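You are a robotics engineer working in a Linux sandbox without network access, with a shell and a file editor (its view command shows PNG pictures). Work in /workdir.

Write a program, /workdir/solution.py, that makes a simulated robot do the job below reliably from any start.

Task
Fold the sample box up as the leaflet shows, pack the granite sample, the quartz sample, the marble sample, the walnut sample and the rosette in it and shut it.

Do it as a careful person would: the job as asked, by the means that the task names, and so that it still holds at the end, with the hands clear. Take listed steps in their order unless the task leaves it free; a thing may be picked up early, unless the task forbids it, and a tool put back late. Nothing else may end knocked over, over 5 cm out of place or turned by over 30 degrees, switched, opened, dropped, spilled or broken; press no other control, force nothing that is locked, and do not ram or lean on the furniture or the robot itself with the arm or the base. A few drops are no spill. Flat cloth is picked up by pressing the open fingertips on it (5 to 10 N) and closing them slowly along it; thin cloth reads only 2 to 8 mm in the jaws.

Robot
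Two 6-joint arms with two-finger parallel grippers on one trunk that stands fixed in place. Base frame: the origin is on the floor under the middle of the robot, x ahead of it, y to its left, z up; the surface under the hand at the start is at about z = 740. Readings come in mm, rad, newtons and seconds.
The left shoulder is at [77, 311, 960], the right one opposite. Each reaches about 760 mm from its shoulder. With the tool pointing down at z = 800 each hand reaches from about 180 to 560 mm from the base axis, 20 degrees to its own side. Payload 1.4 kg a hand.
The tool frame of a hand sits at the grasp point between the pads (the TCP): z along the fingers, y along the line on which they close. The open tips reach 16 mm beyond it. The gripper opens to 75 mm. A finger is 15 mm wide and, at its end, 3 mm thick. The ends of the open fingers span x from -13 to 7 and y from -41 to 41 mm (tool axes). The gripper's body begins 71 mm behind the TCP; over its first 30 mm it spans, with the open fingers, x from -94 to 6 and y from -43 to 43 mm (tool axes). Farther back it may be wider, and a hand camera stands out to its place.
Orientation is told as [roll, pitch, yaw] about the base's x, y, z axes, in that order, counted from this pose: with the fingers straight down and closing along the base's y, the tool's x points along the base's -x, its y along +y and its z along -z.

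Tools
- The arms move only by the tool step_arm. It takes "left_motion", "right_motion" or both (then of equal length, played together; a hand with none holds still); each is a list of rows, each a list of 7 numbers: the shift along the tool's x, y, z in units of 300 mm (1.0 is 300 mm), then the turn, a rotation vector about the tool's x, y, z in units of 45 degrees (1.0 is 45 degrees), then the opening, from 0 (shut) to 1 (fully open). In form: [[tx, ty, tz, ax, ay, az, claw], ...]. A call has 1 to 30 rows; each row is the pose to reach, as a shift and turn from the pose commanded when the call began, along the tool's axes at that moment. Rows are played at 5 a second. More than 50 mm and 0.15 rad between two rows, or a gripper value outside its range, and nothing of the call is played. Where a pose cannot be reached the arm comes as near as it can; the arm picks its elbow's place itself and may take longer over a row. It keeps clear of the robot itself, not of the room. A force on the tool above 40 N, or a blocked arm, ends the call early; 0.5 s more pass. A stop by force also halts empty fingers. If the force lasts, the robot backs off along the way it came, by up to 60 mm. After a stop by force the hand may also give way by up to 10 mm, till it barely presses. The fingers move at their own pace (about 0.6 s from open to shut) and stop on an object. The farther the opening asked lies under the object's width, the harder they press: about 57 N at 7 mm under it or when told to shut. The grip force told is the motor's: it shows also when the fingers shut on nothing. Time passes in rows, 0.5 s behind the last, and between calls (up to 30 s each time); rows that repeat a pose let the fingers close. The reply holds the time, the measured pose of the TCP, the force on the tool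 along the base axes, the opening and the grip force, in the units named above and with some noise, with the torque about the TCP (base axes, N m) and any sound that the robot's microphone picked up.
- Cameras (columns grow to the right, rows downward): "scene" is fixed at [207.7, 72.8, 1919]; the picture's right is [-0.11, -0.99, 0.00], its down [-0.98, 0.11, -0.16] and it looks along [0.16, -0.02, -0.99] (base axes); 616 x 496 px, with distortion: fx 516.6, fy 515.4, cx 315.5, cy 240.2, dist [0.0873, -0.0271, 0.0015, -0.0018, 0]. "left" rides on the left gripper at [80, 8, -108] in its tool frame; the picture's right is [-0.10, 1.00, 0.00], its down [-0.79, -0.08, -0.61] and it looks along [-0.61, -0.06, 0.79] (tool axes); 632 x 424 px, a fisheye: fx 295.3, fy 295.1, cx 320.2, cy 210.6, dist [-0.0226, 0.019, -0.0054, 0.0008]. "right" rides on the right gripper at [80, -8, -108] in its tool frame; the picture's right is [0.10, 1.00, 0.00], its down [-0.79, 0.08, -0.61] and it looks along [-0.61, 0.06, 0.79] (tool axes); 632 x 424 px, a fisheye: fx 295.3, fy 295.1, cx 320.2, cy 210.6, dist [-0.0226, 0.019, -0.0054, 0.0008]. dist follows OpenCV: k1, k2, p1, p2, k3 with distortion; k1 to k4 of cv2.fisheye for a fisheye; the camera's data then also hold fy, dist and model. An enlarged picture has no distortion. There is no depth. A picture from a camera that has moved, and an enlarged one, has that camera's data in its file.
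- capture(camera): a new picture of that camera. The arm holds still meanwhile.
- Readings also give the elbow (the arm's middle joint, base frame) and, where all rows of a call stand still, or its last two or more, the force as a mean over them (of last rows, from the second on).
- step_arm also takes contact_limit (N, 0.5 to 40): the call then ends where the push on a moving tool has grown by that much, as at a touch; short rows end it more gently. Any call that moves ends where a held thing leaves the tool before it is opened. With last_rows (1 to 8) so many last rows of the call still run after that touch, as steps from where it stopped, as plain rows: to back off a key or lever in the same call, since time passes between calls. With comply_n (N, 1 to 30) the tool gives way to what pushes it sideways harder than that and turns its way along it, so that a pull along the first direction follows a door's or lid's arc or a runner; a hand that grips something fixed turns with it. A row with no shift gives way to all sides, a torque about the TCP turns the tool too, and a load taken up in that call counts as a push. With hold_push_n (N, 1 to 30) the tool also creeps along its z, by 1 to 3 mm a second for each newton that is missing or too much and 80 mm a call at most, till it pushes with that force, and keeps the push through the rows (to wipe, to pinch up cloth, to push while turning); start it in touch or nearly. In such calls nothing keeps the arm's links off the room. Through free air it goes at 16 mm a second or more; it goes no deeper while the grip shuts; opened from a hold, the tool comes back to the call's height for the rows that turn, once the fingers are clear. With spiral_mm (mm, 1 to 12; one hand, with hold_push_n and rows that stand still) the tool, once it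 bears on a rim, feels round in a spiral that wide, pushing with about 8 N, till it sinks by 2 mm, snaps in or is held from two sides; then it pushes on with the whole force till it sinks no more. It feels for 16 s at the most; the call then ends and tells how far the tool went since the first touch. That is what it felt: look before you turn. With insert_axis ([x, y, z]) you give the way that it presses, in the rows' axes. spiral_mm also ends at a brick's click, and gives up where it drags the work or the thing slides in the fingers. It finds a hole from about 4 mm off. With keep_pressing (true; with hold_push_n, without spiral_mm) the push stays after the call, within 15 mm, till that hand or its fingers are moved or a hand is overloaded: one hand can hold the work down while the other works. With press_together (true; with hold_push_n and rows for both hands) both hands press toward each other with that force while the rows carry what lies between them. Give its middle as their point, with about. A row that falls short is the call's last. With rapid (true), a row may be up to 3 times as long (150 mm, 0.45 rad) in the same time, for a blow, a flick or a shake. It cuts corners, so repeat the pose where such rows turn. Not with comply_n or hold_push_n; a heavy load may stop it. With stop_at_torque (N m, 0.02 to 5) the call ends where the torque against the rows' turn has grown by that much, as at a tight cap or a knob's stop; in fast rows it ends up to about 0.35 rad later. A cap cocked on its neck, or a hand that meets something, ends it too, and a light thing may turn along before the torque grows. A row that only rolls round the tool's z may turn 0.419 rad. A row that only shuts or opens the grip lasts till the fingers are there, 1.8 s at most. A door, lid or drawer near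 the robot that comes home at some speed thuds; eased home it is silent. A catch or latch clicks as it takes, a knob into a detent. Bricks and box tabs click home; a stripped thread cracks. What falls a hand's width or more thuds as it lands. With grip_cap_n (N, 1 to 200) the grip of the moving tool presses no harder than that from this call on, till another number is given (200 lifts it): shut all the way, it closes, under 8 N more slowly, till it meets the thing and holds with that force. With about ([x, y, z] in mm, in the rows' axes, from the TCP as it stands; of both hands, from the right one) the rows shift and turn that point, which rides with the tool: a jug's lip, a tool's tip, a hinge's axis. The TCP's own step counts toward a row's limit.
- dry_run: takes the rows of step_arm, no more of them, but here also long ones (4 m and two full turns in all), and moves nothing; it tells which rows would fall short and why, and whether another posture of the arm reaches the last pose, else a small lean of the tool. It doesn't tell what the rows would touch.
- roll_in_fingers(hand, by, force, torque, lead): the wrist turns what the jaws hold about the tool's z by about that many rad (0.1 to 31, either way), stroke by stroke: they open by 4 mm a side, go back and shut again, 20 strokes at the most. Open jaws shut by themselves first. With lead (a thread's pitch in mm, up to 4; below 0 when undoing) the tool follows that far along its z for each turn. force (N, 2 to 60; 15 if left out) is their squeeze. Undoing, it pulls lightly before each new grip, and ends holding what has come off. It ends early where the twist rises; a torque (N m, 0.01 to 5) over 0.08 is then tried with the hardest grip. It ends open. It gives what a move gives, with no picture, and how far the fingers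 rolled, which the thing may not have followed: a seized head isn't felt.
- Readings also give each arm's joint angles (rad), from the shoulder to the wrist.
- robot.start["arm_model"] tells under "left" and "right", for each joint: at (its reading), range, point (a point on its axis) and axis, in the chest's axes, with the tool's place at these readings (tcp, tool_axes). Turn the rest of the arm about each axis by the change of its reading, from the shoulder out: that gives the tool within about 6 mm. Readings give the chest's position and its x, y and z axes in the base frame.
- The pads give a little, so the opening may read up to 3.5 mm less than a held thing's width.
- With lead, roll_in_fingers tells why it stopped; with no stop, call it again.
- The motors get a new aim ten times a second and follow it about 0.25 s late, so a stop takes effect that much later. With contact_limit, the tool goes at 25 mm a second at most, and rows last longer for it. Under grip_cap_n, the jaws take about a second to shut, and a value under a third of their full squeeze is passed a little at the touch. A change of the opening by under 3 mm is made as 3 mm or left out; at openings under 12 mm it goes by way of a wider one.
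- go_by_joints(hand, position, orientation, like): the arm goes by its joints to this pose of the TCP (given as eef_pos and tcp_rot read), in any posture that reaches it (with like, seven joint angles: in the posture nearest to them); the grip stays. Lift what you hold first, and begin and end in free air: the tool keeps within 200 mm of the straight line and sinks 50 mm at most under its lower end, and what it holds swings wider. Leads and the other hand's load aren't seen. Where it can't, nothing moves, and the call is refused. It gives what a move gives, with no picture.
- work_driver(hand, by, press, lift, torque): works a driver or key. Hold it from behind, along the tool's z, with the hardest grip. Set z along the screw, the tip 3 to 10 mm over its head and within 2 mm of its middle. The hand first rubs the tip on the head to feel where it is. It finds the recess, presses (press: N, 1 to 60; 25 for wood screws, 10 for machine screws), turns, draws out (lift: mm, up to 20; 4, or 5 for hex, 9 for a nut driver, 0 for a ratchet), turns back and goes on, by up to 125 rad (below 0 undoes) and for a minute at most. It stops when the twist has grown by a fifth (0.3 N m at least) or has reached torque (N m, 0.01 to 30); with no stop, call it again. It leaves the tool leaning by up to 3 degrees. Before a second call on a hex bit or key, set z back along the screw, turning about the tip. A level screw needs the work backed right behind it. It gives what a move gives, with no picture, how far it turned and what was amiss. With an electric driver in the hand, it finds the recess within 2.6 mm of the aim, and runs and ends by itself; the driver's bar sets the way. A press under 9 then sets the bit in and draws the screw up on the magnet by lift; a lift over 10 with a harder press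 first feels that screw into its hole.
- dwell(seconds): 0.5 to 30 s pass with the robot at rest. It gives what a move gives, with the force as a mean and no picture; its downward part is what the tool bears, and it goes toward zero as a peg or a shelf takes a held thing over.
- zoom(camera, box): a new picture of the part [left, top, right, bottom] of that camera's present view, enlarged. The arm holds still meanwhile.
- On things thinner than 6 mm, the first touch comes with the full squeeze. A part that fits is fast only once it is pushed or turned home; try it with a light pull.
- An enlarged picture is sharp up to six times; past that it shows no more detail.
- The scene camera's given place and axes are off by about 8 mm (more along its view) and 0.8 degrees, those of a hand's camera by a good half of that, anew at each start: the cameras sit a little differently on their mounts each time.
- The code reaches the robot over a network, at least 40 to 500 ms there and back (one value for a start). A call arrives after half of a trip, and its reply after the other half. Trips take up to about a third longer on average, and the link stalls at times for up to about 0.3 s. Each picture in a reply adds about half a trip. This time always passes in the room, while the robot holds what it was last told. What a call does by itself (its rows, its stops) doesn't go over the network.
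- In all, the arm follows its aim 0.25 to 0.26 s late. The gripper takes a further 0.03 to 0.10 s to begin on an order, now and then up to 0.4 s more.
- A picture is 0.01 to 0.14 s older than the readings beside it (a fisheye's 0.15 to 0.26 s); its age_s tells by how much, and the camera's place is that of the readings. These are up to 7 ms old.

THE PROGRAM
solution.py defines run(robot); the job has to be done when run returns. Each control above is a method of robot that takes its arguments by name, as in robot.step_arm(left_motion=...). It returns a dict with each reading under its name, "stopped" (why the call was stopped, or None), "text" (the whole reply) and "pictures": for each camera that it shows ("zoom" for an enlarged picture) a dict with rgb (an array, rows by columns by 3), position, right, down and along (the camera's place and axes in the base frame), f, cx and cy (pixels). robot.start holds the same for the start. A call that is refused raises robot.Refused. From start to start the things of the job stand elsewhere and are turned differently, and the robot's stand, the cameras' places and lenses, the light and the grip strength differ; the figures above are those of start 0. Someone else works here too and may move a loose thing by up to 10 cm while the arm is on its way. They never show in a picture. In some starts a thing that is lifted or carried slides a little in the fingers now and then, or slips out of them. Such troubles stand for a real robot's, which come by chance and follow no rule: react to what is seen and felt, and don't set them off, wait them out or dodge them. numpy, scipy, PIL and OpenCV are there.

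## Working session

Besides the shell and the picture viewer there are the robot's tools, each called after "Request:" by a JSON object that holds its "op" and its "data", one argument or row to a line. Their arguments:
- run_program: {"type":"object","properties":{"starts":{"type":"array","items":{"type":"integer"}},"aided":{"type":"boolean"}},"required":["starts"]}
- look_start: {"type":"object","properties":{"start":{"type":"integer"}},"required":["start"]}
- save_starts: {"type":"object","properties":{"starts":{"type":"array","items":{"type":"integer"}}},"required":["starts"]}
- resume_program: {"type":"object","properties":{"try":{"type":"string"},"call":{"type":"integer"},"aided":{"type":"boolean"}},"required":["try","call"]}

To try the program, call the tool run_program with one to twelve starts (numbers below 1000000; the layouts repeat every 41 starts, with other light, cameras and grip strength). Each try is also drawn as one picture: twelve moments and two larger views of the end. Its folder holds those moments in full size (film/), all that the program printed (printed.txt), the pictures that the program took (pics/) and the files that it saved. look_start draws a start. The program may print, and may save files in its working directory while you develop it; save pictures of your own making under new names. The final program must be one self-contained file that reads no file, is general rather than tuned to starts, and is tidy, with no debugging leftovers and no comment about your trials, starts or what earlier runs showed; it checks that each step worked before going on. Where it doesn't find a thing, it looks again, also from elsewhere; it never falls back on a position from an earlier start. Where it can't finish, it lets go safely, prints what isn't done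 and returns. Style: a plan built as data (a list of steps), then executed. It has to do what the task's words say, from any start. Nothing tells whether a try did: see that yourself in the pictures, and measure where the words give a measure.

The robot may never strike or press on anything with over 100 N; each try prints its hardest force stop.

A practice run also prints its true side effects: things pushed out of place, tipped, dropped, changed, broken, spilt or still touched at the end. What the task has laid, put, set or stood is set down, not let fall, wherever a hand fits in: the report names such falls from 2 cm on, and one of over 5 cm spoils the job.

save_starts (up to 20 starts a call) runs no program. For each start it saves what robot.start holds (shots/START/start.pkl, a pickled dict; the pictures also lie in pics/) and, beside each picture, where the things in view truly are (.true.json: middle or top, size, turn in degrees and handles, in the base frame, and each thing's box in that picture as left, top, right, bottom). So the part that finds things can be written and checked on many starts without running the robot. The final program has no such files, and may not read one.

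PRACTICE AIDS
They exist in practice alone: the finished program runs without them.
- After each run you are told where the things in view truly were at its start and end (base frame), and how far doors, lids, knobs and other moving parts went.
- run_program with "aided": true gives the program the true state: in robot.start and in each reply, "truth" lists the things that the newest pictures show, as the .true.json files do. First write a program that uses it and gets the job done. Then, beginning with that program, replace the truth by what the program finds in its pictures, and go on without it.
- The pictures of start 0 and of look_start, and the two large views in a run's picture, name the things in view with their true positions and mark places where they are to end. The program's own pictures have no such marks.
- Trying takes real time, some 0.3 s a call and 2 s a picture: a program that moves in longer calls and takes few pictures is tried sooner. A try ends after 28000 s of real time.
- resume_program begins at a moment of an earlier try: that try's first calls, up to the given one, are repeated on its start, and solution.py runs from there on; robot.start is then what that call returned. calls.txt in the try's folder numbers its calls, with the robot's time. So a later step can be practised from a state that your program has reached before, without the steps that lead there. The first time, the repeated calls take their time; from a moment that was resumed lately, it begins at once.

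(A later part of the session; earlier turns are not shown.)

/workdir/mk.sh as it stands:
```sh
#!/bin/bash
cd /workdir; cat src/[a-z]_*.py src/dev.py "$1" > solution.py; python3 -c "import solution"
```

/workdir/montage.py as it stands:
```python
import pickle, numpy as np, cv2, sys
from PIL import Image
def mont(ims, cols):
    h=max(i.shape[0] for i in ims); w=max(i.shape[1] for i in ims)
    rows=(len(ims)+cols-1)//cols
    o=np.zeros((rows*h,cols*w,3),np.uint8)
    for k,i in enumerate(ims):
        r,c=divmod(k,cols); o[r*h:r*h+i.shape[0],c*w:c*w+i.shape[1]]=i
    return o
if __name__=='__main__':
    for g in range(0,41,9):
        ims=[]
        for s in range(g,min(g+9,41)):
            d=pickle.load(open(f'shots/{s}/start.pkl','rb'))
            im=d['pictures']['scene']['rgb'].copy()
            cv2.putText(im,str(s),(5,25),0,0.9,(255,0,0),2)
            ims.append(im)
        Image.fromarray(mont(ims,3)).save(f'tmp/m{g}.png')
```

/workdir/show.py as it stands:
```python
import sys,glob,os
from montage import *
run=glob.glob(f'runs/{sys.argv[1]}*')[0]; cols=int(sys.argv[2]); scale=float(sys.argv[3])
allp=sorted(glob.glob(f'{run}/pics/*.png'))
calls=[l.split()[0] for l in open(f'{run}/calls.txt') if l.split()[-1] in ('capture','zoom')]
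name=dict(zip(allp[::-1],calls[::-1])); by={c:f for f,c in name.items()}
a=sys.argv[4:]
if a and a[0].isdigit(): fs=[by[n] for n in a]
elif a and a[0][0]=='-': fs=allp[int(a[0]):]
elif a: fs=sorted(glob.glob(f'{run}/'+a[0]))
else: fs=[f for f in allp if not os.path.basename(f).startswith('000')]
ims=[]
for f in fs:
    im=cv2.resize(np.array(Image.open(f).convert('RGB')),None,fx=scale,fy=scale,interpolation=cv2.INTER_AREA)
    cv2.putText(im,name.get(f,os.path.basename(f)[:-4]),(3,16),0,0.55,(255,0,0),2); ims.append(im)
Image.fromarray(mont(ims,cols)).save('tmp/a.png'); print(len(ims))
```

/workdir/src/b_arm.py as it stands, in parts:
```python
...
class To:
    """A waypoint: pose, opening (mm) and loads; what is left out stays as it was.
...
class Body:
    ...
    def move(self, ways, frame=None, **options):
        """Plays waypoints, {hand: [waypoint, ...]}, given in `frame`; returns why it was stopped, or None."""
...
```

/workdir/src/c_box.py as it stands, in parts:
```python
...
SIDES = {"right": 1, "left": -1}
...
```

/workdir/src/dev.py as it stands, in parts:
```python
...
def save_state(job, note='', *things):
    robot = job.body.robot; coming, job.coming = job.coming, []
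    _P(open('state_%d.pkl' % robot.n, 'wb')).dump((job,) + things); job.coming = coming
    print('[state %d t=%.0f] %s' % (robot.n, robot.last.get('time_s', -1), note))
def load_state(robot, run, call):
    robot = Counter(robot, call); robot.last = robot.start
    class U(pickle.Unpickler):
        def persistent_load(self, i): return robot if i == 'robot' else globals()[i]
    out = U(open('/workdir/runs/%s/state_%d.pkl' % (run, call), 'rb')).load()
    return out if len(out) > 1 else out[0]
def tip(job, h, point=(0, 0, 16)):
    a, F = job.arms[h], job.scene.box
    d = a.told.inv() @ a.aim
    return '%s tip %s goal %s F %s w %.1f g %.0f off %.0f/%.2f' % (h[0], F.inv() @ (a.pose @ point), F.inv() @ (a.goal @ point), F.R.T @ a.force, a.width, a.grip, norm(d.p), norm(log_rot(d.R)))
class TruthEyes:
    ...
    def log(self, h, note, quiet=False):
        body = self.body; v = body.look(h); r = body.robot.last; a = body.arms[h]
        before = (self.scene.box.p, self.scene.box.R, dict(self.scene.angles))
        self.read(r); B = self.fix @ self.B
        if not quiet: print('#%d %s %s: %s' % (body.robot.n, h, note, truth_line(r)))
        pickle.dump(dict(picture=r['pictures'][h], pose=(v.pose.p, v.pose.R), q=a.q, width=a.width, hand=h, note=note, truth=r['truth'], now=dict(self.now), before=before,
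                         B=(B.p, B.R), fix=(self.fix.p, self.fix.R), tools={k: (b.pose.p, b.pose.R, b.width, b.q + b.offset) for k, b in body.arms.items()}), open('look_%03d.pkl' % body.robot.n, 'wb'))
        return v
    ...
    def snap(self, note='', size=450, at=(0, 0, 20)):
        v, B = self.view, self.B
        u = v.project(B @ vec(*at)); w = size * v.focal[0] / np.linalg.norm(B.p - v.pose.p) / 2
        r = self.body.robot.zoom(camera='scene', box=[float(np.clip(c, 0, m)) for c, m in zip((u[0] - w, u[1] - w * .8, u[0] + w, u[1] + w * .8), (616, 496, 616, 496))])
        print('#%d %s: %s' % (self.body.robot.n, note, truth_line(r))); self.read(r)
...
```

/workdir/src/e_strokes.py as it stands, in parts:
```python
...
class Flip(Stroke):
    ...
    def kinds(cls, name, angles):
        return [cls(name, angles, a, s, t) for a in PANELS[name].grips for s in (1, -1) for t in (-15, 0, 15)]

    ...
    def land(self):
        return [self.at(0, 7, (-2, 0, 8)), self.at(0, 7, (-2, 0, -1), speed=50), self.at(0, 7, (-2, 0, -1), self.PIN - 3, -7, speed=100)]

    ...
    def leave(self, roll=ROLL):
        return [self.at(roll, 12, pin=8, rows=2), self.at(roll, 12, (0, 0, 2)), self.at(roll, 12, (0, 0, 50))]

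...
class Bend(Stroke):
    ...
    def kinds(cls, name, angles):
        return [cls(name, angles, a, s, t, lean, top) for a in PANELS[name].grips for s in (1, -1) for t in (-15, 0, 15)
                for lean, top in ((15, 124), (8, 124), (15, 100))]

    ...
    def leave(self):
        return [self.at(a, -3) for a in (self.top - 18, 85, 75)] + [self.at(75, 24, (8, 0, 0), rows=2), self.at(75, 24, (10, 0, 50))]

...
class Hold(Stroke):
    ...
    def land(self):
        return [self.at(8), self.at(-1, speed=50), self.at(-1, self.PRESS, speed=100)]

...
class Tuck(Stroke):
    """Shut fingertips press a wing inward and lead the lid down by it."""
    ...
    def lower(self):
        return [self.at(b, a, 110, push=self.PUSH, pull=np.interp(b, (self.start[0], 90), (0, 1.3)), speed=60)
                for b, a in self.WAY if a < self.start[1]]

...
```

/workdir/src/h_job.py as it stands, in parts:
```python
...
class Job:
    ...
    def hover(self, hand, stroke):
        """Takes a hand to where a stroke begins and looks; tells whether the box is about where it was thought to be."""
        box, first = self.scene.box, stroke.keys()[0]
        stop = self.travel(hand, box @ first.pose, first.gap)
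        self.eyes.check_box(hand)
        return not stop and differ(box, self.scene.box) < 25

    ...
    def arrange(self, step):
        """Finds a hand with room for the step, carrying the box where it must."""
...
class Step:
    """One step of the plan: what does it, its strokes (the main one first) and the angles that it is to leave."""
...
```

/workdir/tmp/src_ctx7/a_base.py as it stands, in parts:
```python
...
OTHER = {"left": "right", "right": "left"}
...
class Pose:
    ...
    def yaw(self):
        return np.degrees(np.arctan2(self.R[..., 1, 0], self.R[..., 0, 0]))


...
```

Request:
{"op": "resume_program", "data": {
  "try": "071_start39",
  "call": 472,
  "aided": true
}}

```text
start 39: the program ran to its end; ended at 1194 s after 69 calls; force stops 0; side effects: none; picture: runs/072_start39/film.png
truly, at the start (base frame, mm): sample box middle [420.0, -113.0, 741.0], turned -165.0 degrees; granite sample middle [377.0, 186.0, 750.0], turned 70.0 degrees; sample box inside top [420.0, -114.0, 743.0], turned -165.0 degrees; quartz sample middle [477.0, 130.0, 750.0], turned -102.0 degrees; marble sample middle [259.0, 308.0, 750.0], turned 135.0 degrees; walnut sample middle [607.0, 226.0, 749.0], turned -94.0 degrees; rosette middle [506.0, 245.0, 750.0], turned -142.0 degrees; sample box right front ear middle [275.0, -39.0, 741.0], turned to -0.0 degrees (shut 90.0, open 0.0); sample box inner wall middle [378.0, 47.0, 741.0], turned to -0.0 degrees (shut 90.0, open 0.0); sample box right side middle [301.0, -143.0, 741.0], turned to 0.0 degrees (shut 90.0, open 0.0); sample box front wall middle [393.0, -9.0, 741.0], turned to -0.0 degrees (shut 90.0, open 0.0); sample box wall top middle [386.0, 19.0, 741.0], turned to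 -0.0 degrees (shut 90.0, open 0.0); sample box left front ear middle [511.0, 22.0, 741.0], turned to -0.0 degrees (shut 90.0, open 0.0); sample box right back ear middle [328.0, -246.0, 741.0], turned to 0.0 degrees (shut 90.0, open 0.0); sample box back wall middle [447.0, -216.0, 741.0], turned to -0.0 degrees (shut 90.0, open 0.0); sample box left side middle [538.0, -82.0, 741.0], turned to 0.0 degrees (shut 90.0, open 0.0)
truly, at the end (base frame, mm): sample box middle [391.0, -27.0, 741.0], turned -124.0 degrees; granite sample middle [450.0, 1.0, 753.0], turned -35.0 degrees; sample box inside top [392.0, -28.0, 743.0], turned -124.0 degrees; quartz sample middle [416.0, -49.0, 753.0], turned -124.0 degrees; marble sample middle [384.0, -95.0, 753.0], turned -35.0 degrees; walnut sample middle [393.0, 24.0, 752.0], turned -125.0 degrees; rosette middle [343.0, -46.0, 753.0], turned -125.0 degrees; sample box wall top middle [325.0, 17.0, 793.0], turned to 81.3 degrees (shut 90.0, open 0.0); sample box inner wall middle [329.0, 15.0, 768.0], turned to 97.8 degrees (shut 90.0, open 0.0); sample box right side middle [337.0, -108.0, 767.0], turned to 88.8 degrees (shut 90.0, open 0.0); sample box front wall middle [323.0, 18.0, 767.0], turned to 89.5 degrees (shut 90.0, open 0.0); sample box right back ear middle [419.0, -129.0, 768.0], turned to 85.4 degrees (shut 90.0, open 0.0); sample box back wall middle [474.0, -83.0, 759.0], turned to 44.2 degrees (shut 90.0, open 0.0); sample box left side middle [445.0, 53.0, 767.0], turned to 88.8 degrees (shut 90.0, open 0.0); sample box left back ear middle [496.0, -15.0, 768.0], turned to 85.5 degrees (shut 90.0, open 0.0); sample box right lid wing middle [471.0, -202.0, 845.0], turned to 63.0 degrees (shut 90.0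, open 0.0)
truly, parts that move: sample box right front ear turns from 90 (shut) to 0 (open) degrees: -0 at the start, -0 to 90.8 on the way, 89.6 at the end; sample box inner wall turns from 90 (shut) to 0 (open) degrees: -0 at the start, -0 to 124.2 on the way, 97.8 at the end; sample box right side turns from 90 (shut) to 0 (open) degrees: 0 at the start, 0 to 92 on the way, 88.8 at the end; sample box front wall turns from 90 (shut) to 0 (open) degrees: -0 at the start, -0 to 90.6 on the way, 89.5 at the end; sample box wall top turns from 90 (shut) to 0 (open) degrees: -0 at the start, -0 to 82.5 on the way, 81.3 at the end; sample box left front ear turns from 90 (shut) to 0 (open) degrees: -0 at the start, -0 to 89.6 on the way, 89.6 at the end; sample box right back ear turns from 90 (shut) to 0 (open) degrees: 0 at the start, 0 to 88.7 on the way, 85.4 at the end; sample box back wall turns from 90 (shut) to 0 (open) degrees: -0 at the start, -0 to 47.3 on the way, 44.2 at the end
[390, -27, 741] y236 t0 LBE=86 LS=89 BW=44 LFE=90 IW=98 FW=90 WT=81 RBE=85 RS=89 LW=64
packed granite sample [-56.6  33.6   0. ] 89 [450.0, 1.0, 753.0]
[state 489 t=-1] before step 21 pack the quartz sample
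l tip [-179.9  -15.3   70. ] goal [-178.2  -15.8   73.2] F [-0.5  2.6 -4. ] w 49.6 g 31 off 7/0.02
l tip [ 2.9 33.2  9.7] goal [ 0.6 33.9  6.2] F [-0.6 -0.4  1.4] w 49.6 g 32 off 8/0.00
#497 left put: box [391, -27, 741] y236 t0 BW=44 LBE=86 RBE=85 LS=89 RS=89 IW=98 FW=90 WT=81 LFE=90 RFE=90
packed quartz sample [ 3.9 33.2  0. ] -0 [416.0, -49.0, 753.0]
[state 499 t=-1] before step 22 pack the marble sample
l tip [-186.2 -188.7   13.5] goal [-183.7 -187.7   13.6] F [-0.2 -3.7  1.8] w 0.0 g 41 off 14/0.04 slide marble sample [253.7 311.5 740. ] 135.31359247900846 -> [360.3 206.1 740. ] lean 40.00000000000001
#503 left drawn: box [391, -27, 741] y236 t0 LS=89 FW=90 WT=81 IW=98 RFE=90 LBE=86 BW=44 RS=89 LW=64
  now [356.2 209.1 740. ] 135.31359247900846
l tip [-173.6 -153.9   72.8] goal [-176.8 -154.1   73.2] F [-0.8  0.3 -4.9] w 49.7 g 31 off 4/0.01
l tip [59.2 33.2  6.9] goal [56.6 33.9  6.2] F [-0.7 -6.9  0.8] w 49.7 g 32 off 5/0.01
#513 left put: box [391, -27, 741] y236 t0 RBE=85 RS=89 BW=44 RFE=90 IW=98 FW=90 WT=81 LBE=86 LS=89
packed marble sample [59.9 32.3  0. ] 89 [384.0, -95.0, 753.0]
[state 515 t=-1] before step 23 pack the walnut sample
l tip [-227.9   12.     7.5] goal [-230.9   11.4   12.5] F [-0.1  2.7  0. ] w 0.0 g 41 off 10/0.03 slide walnut sample [602.1 231.4 740. ] -93.68640752099155 -> [489.4 132.4 740. ] lean 40.00000000000001
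#519 left drawn: box [391, -27, 741] y236 t0 LS=89 LBE=86 LW=64 IW=98 BW=44 FW=90 WT=81 RBE=85 RFE=90
  now [485.6 134.8 740. ] -93.68640752099155
l tip [-186.3   -1.6   72.3] goal [-185.5   -4.9   73.2] F [ 0.7 -4.9 -2.5] w 44.2 g 31 off 5/0.01
l tip [-38.4 -26.5   9.8] goal [-39.4 -29.1   6.2] F [0.1 1.4 3.1] w 44.2 g 30 off 9/0.01
#529 left put: box [391, -27, 741] y236 t0 LFE=90 LS=89 IW=98 FW=90 WT=81 LBE=86 RFE=90 BW=44 RS=89
packed walnut sample [-43.8 -26.6   0. ] -1 [393.0, 24.0, 752.0]
[state 531 t=-1] before step 24 pack the rosette
l tip [-291.5  -52.9   73.7] goal [-290.2  -55.5   73.2] F [ 1.7 -4.3 -2.1] w 55.1 g 31 off 4/0.01
l tip [ 43.2 -25.9  11. ] goal [ 42.  -28.5   6.2] F [-0.4 -1.9  3.1] w 55.1 g 30 off 10/0.01
#539 left put: box [391, -27, 741] y236 t0 RFE=90 IW=98 RS=89 FW=90 WT=81 RBE=85 BW=44 LS=89 LBE=86
packed rosette [ 42.2 -29.    0. ] -1 [343.0, -46.0, 753.0]
[state 541 t=-1] end
```

```bash
cd /workdir && cut -c1-200 runs/072_start39/printed.txt; grep STUCK tmp/t10.out | cut -c1-250; grep -c '|' tmp/t10.out
```

```text
[state 472 t=1081] before step 20 pack the granite sample
l tip [-167.9 -128.3   71.2] goal [-169.6 -129.2   73.2] F [-0.1  0.5 -2.3] w 49.7 g 31 off 5/0.01
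l tip [-52.1  34.    8. ] goal [-55.4  33.9   6.2] F [0.2 3.7 2.5] w 49.7 g 32 off 6/0.01
#487 left put: box [390, -27, 741] y236 t0 LBE=86 LS=89 BW=44 LFE=90 IW=98 FW=90 WT=81 RBE=85 RS=89 LW=64
packed granite sample [-56.6  33.6   0. ] 89 [450.0, 1.0, 753.0]
[state 489 t=-1] before step 21 pack the quartz sample
l tip [-179.9  -15.3   70. ] goal [-178.2  -15.8   73.2] F [-0.5  2.6 -4. ] w 49.6 g 31 off 7/0.02
l tip [ 2.9 33.2  9.7] goal [ 0.6 33.9  6.2] F [-0.6 -0.4  1.4] w 49.6 g 32 off 8/0.00
#497 left put: box [391, -27, 741] y236 t0 BW=44 LBE=86 RBE=85 LS=89 RS=89 IW=98 FW=90 WT=81 LFE=90 RFE=90
packed quartz sample [ 3.9 33.2  0. ] -0 [416.0, -49.0, 753.0]
[state 499 t=-1] before step 22 pack the marble sample
l tip [-186.2 -188.7   13.5] goal [-183.7 -187.7   13.6] F [-0.2 -3.7  1.8] w 0.0 g 41 off 14/0.04 slide marble sample [253.7 311.5 740. ] 135.31359247900846 -> [360.3 206.1 740. ] lean 40.00000000000
#503 left drawn: box [391, -27, 741] y236 t0 LS=89 FW=90 WT=81 IW=98 RFE=90 LBE=86 BW=44 RS=89 LW=64
  now [356.2 209.1 740. ] 135.31359247900846
l tip [-173.6 -153.9   72.8] goal [-176.8 -154.1   73.2] F [-0.8  0.3 -4.9] w 49.7 g 31 off 4/0.01
l tip [59.2 33.2  6.9] goal [56.6 33.9  6.2] F [-0.7 -6.9  0.8] w 49.7 g 32 off 5/0.01
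#513 left put: box [391, -27, 741] y236 t0 RBE=85 RS=89 BW=44 RFE=90 IW=98 FW=90 WT=81 LBE=86 LS=89
packed marble sample [59.9 32.3  0. ] 89 [384.0, -95.0, 753.0]
[state 515 t=-1] before step 23 pack the walnut sample
l tip [-227.9   12.     7.5] goal [-230.9   11.4   12.5] F [-0.1  2.7  0. ] w 0.0 g 41 off 10/0.03 slide walnut sample [602.1 231.4 740. ] -93.68640752099155 -> [489.4 132.4 740. ] lean 40.00000000000
#519 left drawn: box [391, -27, 741] y236 t0 LS=89 LBE=86 LW=64 IW=98 BW=44 FW=90 WT=81 RBE=85 RFE=90
  now [485.6 134.8 740. ] -93.68640752099155
l tip [-186.3   -1.6   72.3] goal [-185.5   -4.9   73.2] F [ 0.7 -4.9 -2.5] w 44.2 g 31 off 5/0.01
l tip [-38.4 -26.5   9.8] goal [-39.4 -29.1   6.2] F [0.1 1.4 3.1] w 44.2 g 30 off 9/0.01
#529 left put: box [391, -27, 741] y236 t0 LFE=90 LS=89 IW=98 FW=90 WT=81 LBE=86 RFE=90 BW=44 RS=89
packed walnut sample [-43.8 -26.6   0. ] -1 [393.0, 24.0, 752.0]
[state 531 t=-1] before step 24 pack the rosette
l tip [-291.5  -52.9   73.7] goal [-290.2  -55.5   73.2] F [ 1.7 -4.3 -2.1] w 55.1 g 31 off 4/0.01
l tip [ 43.2 -25.9  11. ] goal [ 42.  -28.5   6.2] F [-0.4 -1.9  3.1] w 55.1 g 30 off 10/0.01
#539 left put: box [391, -27, 741] y236 t0 RFE=90 IW=98 RS=89 FW=90 WT=81 RBE=85 BW=44 LS=89 LBE=86
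packed rosette [ 42.2 -29.    0. ] -1 [343.0, -46.0, 753.0]
[state 541 t=-1] end
6 1s gra[696  92] hl c7 l150 lean55 STUCK [('quartz sample', array([636., -21.]))]
12 1s qua[569  26] hl c11 l150 lean40 STUCK [('granite sample', array([266.,   6.]))]
15 1s  STUCK [('marble sample', array([255.,  24.])), ('walnut sample', array([245., -66.]))]
19 1s  STUCK [('rosette', array([211.,  -1.]))]
20 2s ros[237 291] hl c4 l150 lean40 STUCK [('walnut sample', array([204., 168.]))]
29 1s  STUCK [('granite sample', array([250.,  13.])), ('marble sample', array([426.,  39.]))]
38 1s qua[629 127] hl c19 l150 lean40 STUCK [('rosette', array([388.,  62.]))]
6
```

```bash
cd /workdir; python3 show.py 072_start39 3 0.7 486 489 503 512 538 541 2>&1 | tail -2; ls runs/072_start39/pics | head -50 | tr '\n' ' '
```

```text
                                 ~~^^^
KeyError: '486'
535_left.json 535_left.png 539_right.json 539_right.png 542_right.json 542_right.png 545_left.json 545_left.png 549_left.json 549_left.png 551_zoom.json 551_zoom.png 553_left.json 553_left.png 555_left.json 555_left.png 559_left.json 559_left.png 561_zoom.json 561_zoom.png 563_left.json 563_left.png 565_left.json 565_left.png 567_zoom.json 567_zoom.png 569_left.json 569_left.png 571_left.json 571_left.png 576_left.json 576_left.png 578_zoom.json 578_zoom.png 580_left.json 580_left.png 582_left.json 582_left.png 584_zoom.json 584_zoom.png 586_left.json 586_left.png 588_left.json 588_left.png 592_left.json 592_left.png 594_zoom.json 594_zoom.png 596_left.json 596_left.png 
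```

View /workdir/tmp/a.png

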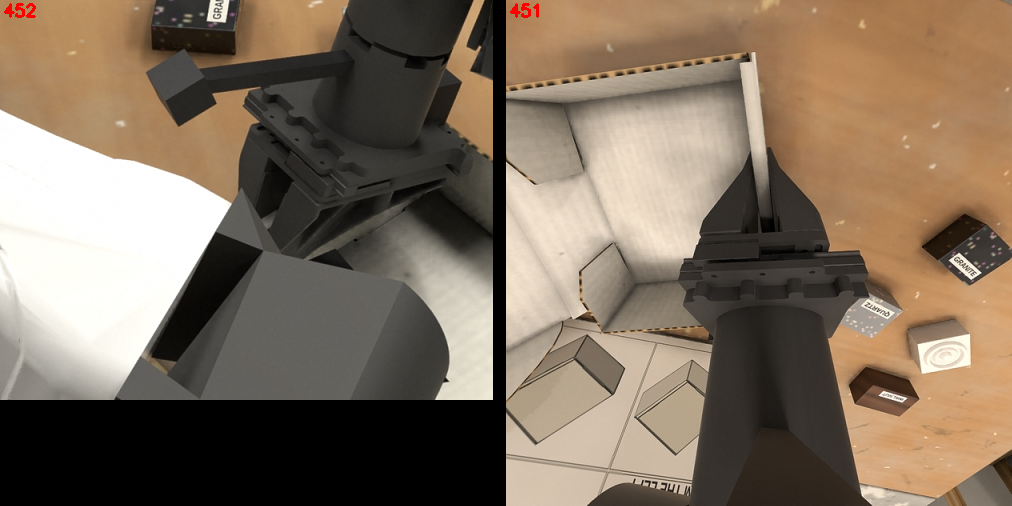

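```bash
cd /workdir && cat show.py | head -40; python3 show.py 072_start39 3 0.7 '545_left*' '549_left*' '567_zoom*' '576_left*' '592_left*' '596_left*' 2>&1 | tail -2
```

```text
import sys,glob,os
from montage import *
run=glob.glob(f'runs/{sys.argv[1]}*')[0]; cols=int(sys.argv[2]); scale=float(sys.argv[3])
allp=sorted(glob.glob(f'{run}/pics/*.png'))
calls=[l.split()[0] for l in open(f'{run}/calls.txt') if l.split()[-1] in ('capture','zoom')]
name=dict(zip(allp[::-1],calls[::-1])); by={c:f for f,c in name.items()}
a=sys.argv[4:]
if a and a[0].isdigit(): fs=[by[n] for n in a]
elif a and a[0][0]=='-': fs=allp[int(a[0]):]
elif a: fs=sorted(glob.glob(f'{run}/'+a[0]))
else: fs=[f for f in allp if not os.path.basename(f).startswith('000')]
ims=[]
for f in fs:
    im=cv2.resize(np.array(Image.open(f).convert('RGB')),None,fx=scale,fy=scale,interpolation=cv2.INTER_AREA)
    cv2.putText(im,name.get(f,os.path.basename(f)[:-4]),(3,16),0,0.55,(255,0,0),2); ims.append(im)
Image.fromarray(mont(ims,cols)).save('tmp/a.png'); print(len(ims))
    h=max(i.shape[0] for i in ims); w=max(i.shape[1] for i in ims)
ValueError: max() iterable argument is empty
```

View /workdir/tmp/a.png

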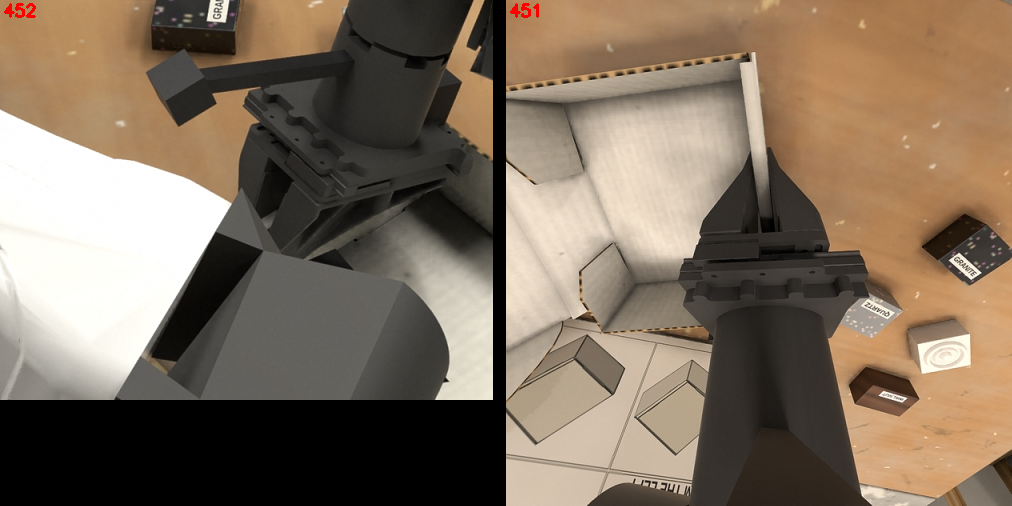

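```bash
cd /workdir && python3 show.py 072_start39 3 0.7 -6 2>&1 | tail -2
```

```text
6
```

View /workdir/tmp/a.png

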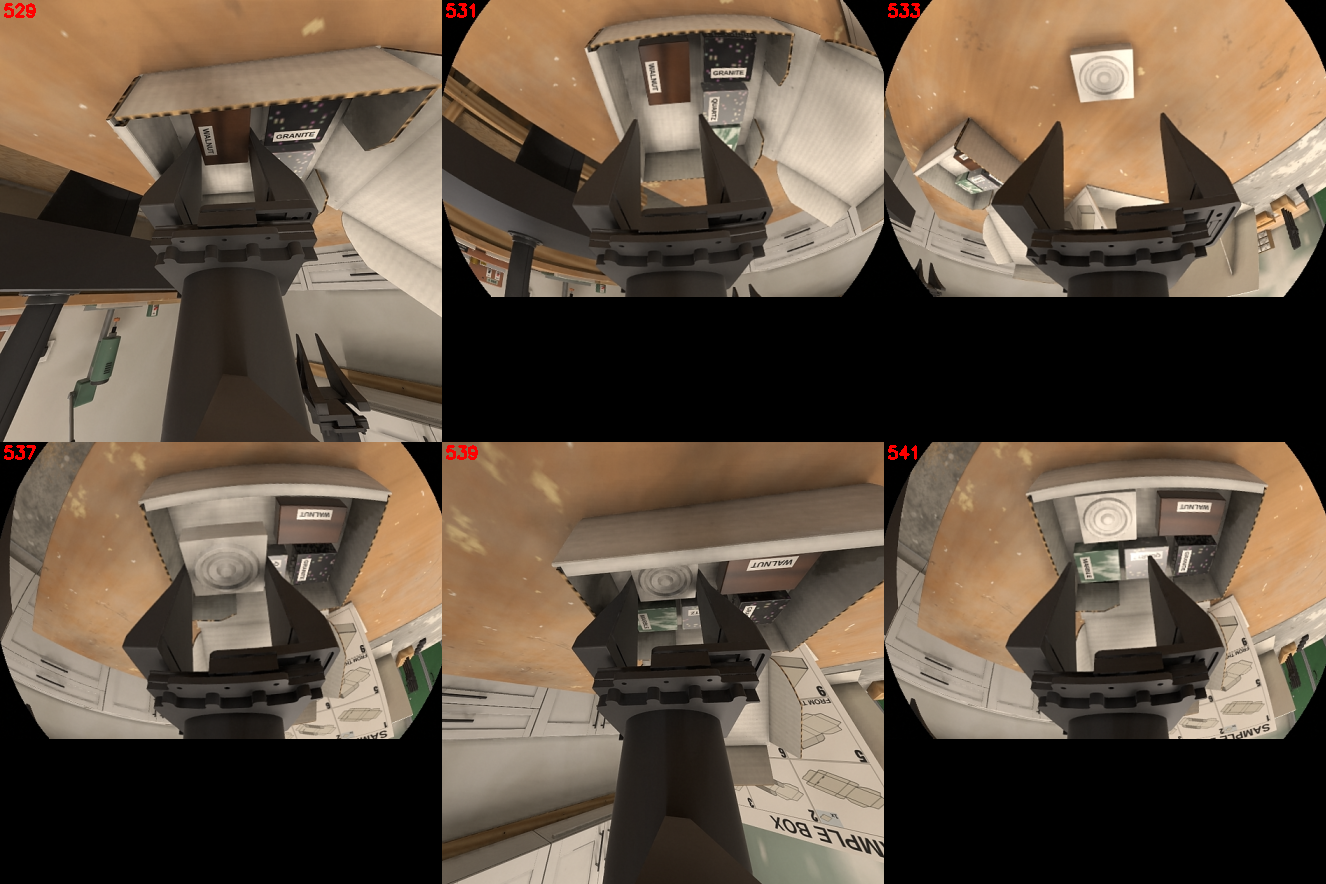

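```bash
cd /workdir && cat > exp/e37.py <<'EOF'
def run(robot):
    job = load_state(robot, '072_start39', 541)
    sc = job.scene
    step = Step('tuck', None, lambda a: [Tuck.kinds(s, a) for s in SIDES], {}, {})
    job.coming = []
    print(sc.angles)
    cast = job.arrange(step)
    print(cast.hand, cast.room, cast.score, sc.box.p, sc.box.yaw())
    save_state(job, 'arranged')
    hands = (cast.hand, OTHER[cast.hand])
    for h, k in zip(hands, (0, 1)):
        job.hover(h, step.kinds(sc.angles)[k][cast.picks[k]])
    T = {h: step.kinds(sc.angles)[k][cast.picks[k]] for h, k in zip(hands, (0, 1))}
    def N(text):
        print(tip(job, 'left'), '|', tip(job, 'right'))
        job.eyes.snap(text, 420, (0, 30, 60))
    job.body.move({h: t.land() for h, t in T.items()}, sc.box); N('landed')
    for i in range(7):
        job.body.move({h: t.lower()[i:i + 1] + [To(rows=2)] for h, t in T.items()}, sc.box); N(str(Tuck.WAY[i]))
    save_state(job, 'lowered', T)
    job.body.move({h: t.leave() for h, t in T.items()}, sc.box); N('left')
    job.eyes.log('left', 'after'); job.eyes.log('right', 'after')
    save_state(job, 'end', T)
EOF
./mk.sh exp/e37.py
```

```text
(no output)
```

Request:
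{"op": "resume_program", "data": {
  "try": "072_start39",
  "call": 541,
  "aided": true
}}

```text
start 39: the program ran to its end; ended at 1231 s after 30 calls; force stops 0; side effects: none; picture: runs/073_start39/film.png
truly, at the start (base frame, mm): sample box middle [420.0, -113.0, 741.0], turned -165.0 degrees; granite sample middle [377.0, 186.0, 750.0], turned 70.0 degrees; sample box inside top [420.0, -114.0, 743.0], turned -165.0 degrees; quartz sample middle [477.0, 130.0, 750.0], turned -102.0 degrees; marble sample middle [259.0, 308.0, 750.0], turned 135.0 degrees; walnut sample middle [607.0, 226.0, 749.0], turned -94.0 degrees; rosette middle [506.0, 245.0, 750.0], turned -142.0 degrees; sample box right front ear middle [275.0, -39.0, 741.0], turned to -0.0 degrees (shut 90.0, open 0.0); sample box inner wall middle [378.0, 47.0, 741.0], turned to -0.0 degrees (shut 90.0, open 0.0); sample box right side middle [301.0, -143.0, 741.0], turned to 0.0 degrees (shut 90.0, open 0.0); sample box front wall middle [393.0, -9.0, 741.0], turned to -0.0 degrees (shut 90.0, open 0.0); sample box wall top middle [386.0, 19.0, 741.0], turned to -0.0 degrees (shut 90.0, open 0.0); sample box left front ear middle [511.0, 22.0, 741.0], turned to -0.0 degrees (shut 90.0, open 0.0); sample box right back ear middle [328.0, -246.0, 741.0], turned to 0.0 degrees (shut 90.0, open 0.0); sample box back wall middle [447.0, -216.0, 741.0], turned to -0.0 degrees (shut 90.0, open 0.0); sample box left side middle [538.0, -82.0, 741.0], turned to 0.0 degrees (shut 90.0, open 0.0)
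truly, at the end (base frame, mm): sample box middle [365.0, -29.0, 741.0], turned -96.0 degrees; granite sample middle [404.0, 23.0, 753.0], turned -7.0 degrees; sample box inside top [366.0, -30.0, 743.0], turned -96.0 degrees; quartz sample middle [397.0, -37.0, 753.0], turned -96.0 degrees; marble sample middle [391.0, -92.0, 753.0], turned -7.0 degrees; walnut sample middle [342.0, 17.0, 752.0], turned -97.0 degrees; rosette middle [331.0, -68.0, 753.0], turned -97.0 degrees; sample box left side middle [374.0, 67.0, 767.0], turned to 88.8 degrees (shut 90.0, open 0.0); sample box right side middle [355.0, -126.0, 767.0], turned to 88.8 degrees (shut 90.0, open 0.0); sample box left back ear middle [453.0, 31.0, 768.0], turned to 83.3 degrees (shut 90.0, open 0.0); sample box right back ear middle [439.0, -106.0, 768.0], turned to 83.2 degrees (shut 90.0, open 0.0); sample box left lid wing middle [559.0, 50.0, 823.0], turned to 70.8 degrees (shut 90.0, open 0.0); sample box right lid wing middle [540.0, -146.0, 823.0], turned to 70.0 degrees (shut 90.0, open 0.0); sample box left front ear middle [293.0, 46.0, 768.0], turned to 89.6 degrees (shut 90.0, open 0.0); sample box right front ear middle [280.0, -89.0, 768.0], turned to 89.6 degrees (shut 90.0, open 0.0); sample box wall top middle [286.0, -21.0, 793.0], turned to 81.3 degrees (shut 90.0, open 0.0)
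truly, parts that move: sample box right front ear turns from 90 (shut) to 0 (open) degrees: -0 at the start, -0 to 89.6 on the way, 89.6 at the end; sample box inner wall turns from 90 (shut) to 0 (open) degrees: -0 at the start, -0 to 97.8 on the way, 97.8 at the end; sample box right side turns from 90 (shut) to 0 (open) degrees: 0 at the start, 0 to 88.8 on the way, 88.8 at the end; sample box front wall turns from 90 (shut) to 0 (open) degrees: -0 at the start, -0 to 89.5 on the way, 89.5 at the end; sample box wall top turns from 90 (shut) to 0 (open) degrees: -0 at the start, -0 to 81.3 on the way, 81.3 at the end; sample box left front ear turns from 90 (shut) to 0 (open) degrees: -0 at the start, -0 to 89.6 on the way, 89.6 at the end; sample box right back ear turns from 90 (shut) to 0 (open) degrees: 0 at the start, 0 to 85.5 on the way, 83.2 at the end; sample box back wall turns from 90 (shut) to 0 (open) degrees: -0 at the start, -0 to 44.3 on the way, 31.3 at the end
=89 RS=89
l tip [-64.3  72.7  98.7] goal [-88.2  79.1  89.4] F [ 0.5  1.5 -0.1] w 0.0 g 41 off 4/0.01 | r tip [71.6 74.5 95.6] goal [88.2 79.1 89.4] F [-0.2  2.9 -0.6] w 0.0 g 41 off 7/0.02
#555 (62, 85): box [365, -29, 741] y264 t0 RBE=83 LBE=83 LS=89 RS=89 RW=70 LW=71 BW=31 LID=-2 RFE=90
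l tip [-66.1  52.8  93.2] goal [-88.2  59.5  83.2] F [-0.1  3.2 -0.7] w 0.0 g 42 off 4/0.01 | r tip [71.5 54.4 91.5] goal [88.2 59.6 83.3] F [-0.1  2.5 -1.1] w 0.0 g 41 off 5/0.01
#557 (72, 68): box [365, -29, 741] y264 t0 RBE=83 LBE=83 LS=89 RS=89 BW=31 RW=70 LW=71 RFE=90 WT=81
l tip [-66.3  37.4  88.5] goal [-88.2  45.7  78.2] F [ 0.7  1.4 -0.2] w 0.0 g 41 off 3/0.01 | r tip [72.5 39.3 86.3] goal [88.2 45.7 78.2] F [ 0.3  2.7 -0.8] w 0.0 g 41 off 5/0.01
#559 (82, 58): box [365, -29, 741] y264 t0 LS=89 RS=89 RBE=83 LBE=83 BW=31 RFE=90 WT=81 RW=70 IW=98
l tip [-66.6  28.   83.4] goal [-88.2  37.8  74. ] F [0.2 1.6 0. ] w 0.0 g 41 off 3/0.01 | r tip [72.6 30.  81.2] goal [88.2 37.9 74. ] F [0.7 1.3 0. ] w 0.0 g 41 off 5/0.00
#561 (88, 52): box [365, -29, 741] y264 t0 LS=89 RS=89 RBE=83 LBE=83 RFE=90 WT=81 BW=31 IW=98 FW=90
l tip [-67.1  23.4  77.2] goal [-88.2  33.8  68.3] F [-0.3  1.6  0.9] w 0.0 g 41 off 4/0.01 | r tip [72.3 24.3 75.4] goal [88.2 33.8 68.4] F [ 0.   1.5 -0.4] w 0.0 g 41 off 4/0.00
#563 (90, 45): box [365, -29, 741] y264 t0 RS=89 LS=89 RBE=83 LBE=83 RFE=90 WT=81 BW=31 IW=98 FW=90
l tip [-67.3  21.8  71.6] goal [-88.2  32.2  62.4] F [0.4 0.3 1. ] w 0.0 g 41 off 5/0.01 | r tip [72.4 22.7 70.9] goal [88.2 32.2 62.4] F [0.1 0.3 0.8] w 0.0 g 42 off 3/0.01
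#565 (90, 38): box [365, -29, 741] y264 t0 LS=89 RS=89 RBE=83 LBE=83 RFE=90 WT=81 IW=98 BW=31 FW=90
l tip [-66.4  21.1  64. ] goal [-88.2  31.3  55.4] F [-0.5 -0.6  0.7] w 0.0 g 41 off 5/0.01 | r tip [72.4 22.4 63.6] goal [88.2 31.3 55.5] F [ 0.2 -0.5  1.2] w 0.0 g 41 off 3/0.01
#567 (90, 30): box [365, -29, 741] y264 t0 LS=89 RS=89 RBE=83 LBE=83 RFE=90 WT=81 IW=98 BW=31 FW=90
[state 567 t=-1] lowered
l tip [-145.4   33.2  126. ] goal [-146.4   30.6  124.2] F [ 1.9 -0.6 -1.6] w 0.0 g 42 off 3/0.00 | r tip [146.6  30.5 123.3] goal [146.4  30.6 124.2] F [-1.1  0.5 -0.9] w 0.0 g 41 off 4/0.01
#569 left: box [365, -29, 741] y264 t0 RS=89 LS=89 LBE=83 RBE=83 LW=71 RW=70 RFE=90 WT=81 BW=31
#570 left after: box [365, -29, 741] y264 t0 LS=89 RS=89 LBE=83 RBE=83 LW=71 RW=70 LFE=90 RFE=90 WT=81
#571 right after: box [365, -29, 741] y264 t0 LS=89 RS=89 LBE=83 RBE=83 LW=71 RW=70 LFE=90 RFE=90 WT=81
[state 571 t=-1] end
```

```bash
cd /workdir && cut -c1-230 runs/073_start39/printed.txt | head -22; python3 show.py 073_start39 4 0.55 -11
```

```text
{'floor': 0.0, 'front wall': 89.5, 'wall top': 81.3, 'inner wall': 97.8, 'back wall': 44.2, 'lid': -1.0, 'lid flap': 70.5, 'right side': 88.8, 'right front ear': 89.6, 'right back ear': 85.4, 'right lid wing': 63.0, 'left side': 8
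right 25.0 23.75 [360.5 -25.1 740. ] -95.67425131410472
[state 547 t=-1] arranged
l tip [-61.7 128.4  93. ] goal [-88.2 135.5  84.3] F [ 0.3 -2.6  0.2] w 0.0 g 40 off 1/0.03 | r tip [ 72.2 132.4  89.1] goal [ 88.2 135.5  84.3] F [-0.3  2.2 -1.6] w 0.0 g 42 off 9/0.03
#553 landed: box [365, -29, 741] y264 t0 RW=70 LW=71 LBE=83 RBE=83 LID=-2 BW=31 FLAP=70 LS=89 RS=89
l tip [-64.3  72.7  98.7] goal [-88.2  79.1  89.4] F [ 0.5  1.5 -0.1] w 0.0 g 41 off 4/0.01 | r tip [71.6 74.5 95.6] goal [88.2 79.1 89.4] F [-0.2  2.9 -0.6] w 0.0 g 41 off 7/0.02
#555 (62, 85): box [365, -29, 741] y264 t0 RBE=83 LBE=83 LS=89 RS=89 RW=70 LW=71 BW=31 LID=-2 RFE=90
l tip [-66.1  52.8  93.2] goal [-88.2  59.5  83.2] F [-0.1  3.2 -0.7] w 0.0 g 42 off 4/0.01 | r tip [71.5 54.4 91.5] goal [88.2 59.6 83.3] F [-0.1  2.5 -1.1] w 0.0 g 41 off 5/0.01
#557 (72, 68): box [365, -29, 741] y264 t0 RBE=83 LBE=83 LS=89 RS=89 BW=31 RW=70 LW=71 RFE=90 WT=81
l tip [-66.3  37.4  88.5] goal [-88.2  45.7  78.2] F [ 0.7  1.4 -0.2] w 0.0 g 41 off 3/0.01 | r tip [72.5 39.3 86.3] goal [88.2 45.7 78.2] F [ 0.3  2.7 -0.8] w 0.0 g 41 off 5/0.01
#559 (82, 58): box [365, -29, 741] y264 t0 LS=89 RS=89 RBE=83 LBE=83 BW=31 RFE=90 WT=81 RW=70 IW=98
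l tip [-66.6  28.   83.4] goal [-88.2  37.8  74. ] F [0.2 1.6 0. ] w 0.0 g 41 off 3/0.01 | r tip [72.6 30.  81.2] goal [88.2 37.9 74. ] F [0.7 1.3 0. ] w 0.0 g 41 off 5/0.00
#561 (88, 52): box [365, -29, 741] y264 t0 LS=89 RS=89 RBE=83 LBE=83 RFE=90 WT=81 BW=31 IW=98 FW=90
l tip [-67.1  23.4  77.2] goal [-88.2  33.8  68.3] F [-0.3  1.6  0.9] w 0.0 g 41 off 4/0.01 | r tip [72.3 24.3 75.4] goal [88.2 33.8 68.4] F [ 0.   1.5 -0.4] w 0.0 g 41 off 4/0.00
#563 (90, 45): box [365, -29, 741] y264 t0 RS=89 LS=89 RBE=83 LBE=83 RFE=90 WT=81 BW=31 IW=98 FW=90
l tip [-67.3  21.8  71.6] goal [-88.2  32.2  62.4] F [0.4 0.3 1. ] w 0.0 g 41 off 5/0.01 | r tip [72.4 22.7 70.9] goal [88.2 32.2 62.4] F [0.1 0.3 0.8] w 0.0 g 42 off 3/0.01
#565 (90, 38): box [365, -29, 741] y264 t0 LS=89 RS=89 RBE=83 LBE=83 RFE=90 WT=81 IW=98 BW=31 FW=90
l tip [-66.4  21.1  64. ] goal [-88.2  31.3  55.4] F [-0.5 -0.6  0.7] w 0.0 g 41 off 5/0.01 | r tip [72.4 22.4 63.6] goal [88.2 31.3 55.5] F [ 0.2 -0.5  1.2] w 0.0 g 41 off 3/0.01
#567 (90, 30): box [365, -29, 741] y264 t0 LS=89 RS=89 RBE=83 LBE=83 RFE=90 WT=81 IW=98 BW=31 FW=90
[state 567 t=-1] lowered
l tip [-145.4   33.2  126. ] goal [-146.4   30.6  124.2] F [ 1.9 -0.6 -1.6] w 0.0 g 42 off 3/0.00 | r tip [146.6  30.5 123.3] goal [146.4  30.6 124.2] F [-1.1  0.5 -0.9] w 0.0 g 41 off 4/0.01
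#569 left: box [365, -29, 741] y264 t0 RS=89 LS=89 LBE=83 RBE=83 LW=71 RW=70 RFE=90 WT=81 BW=31
11
```

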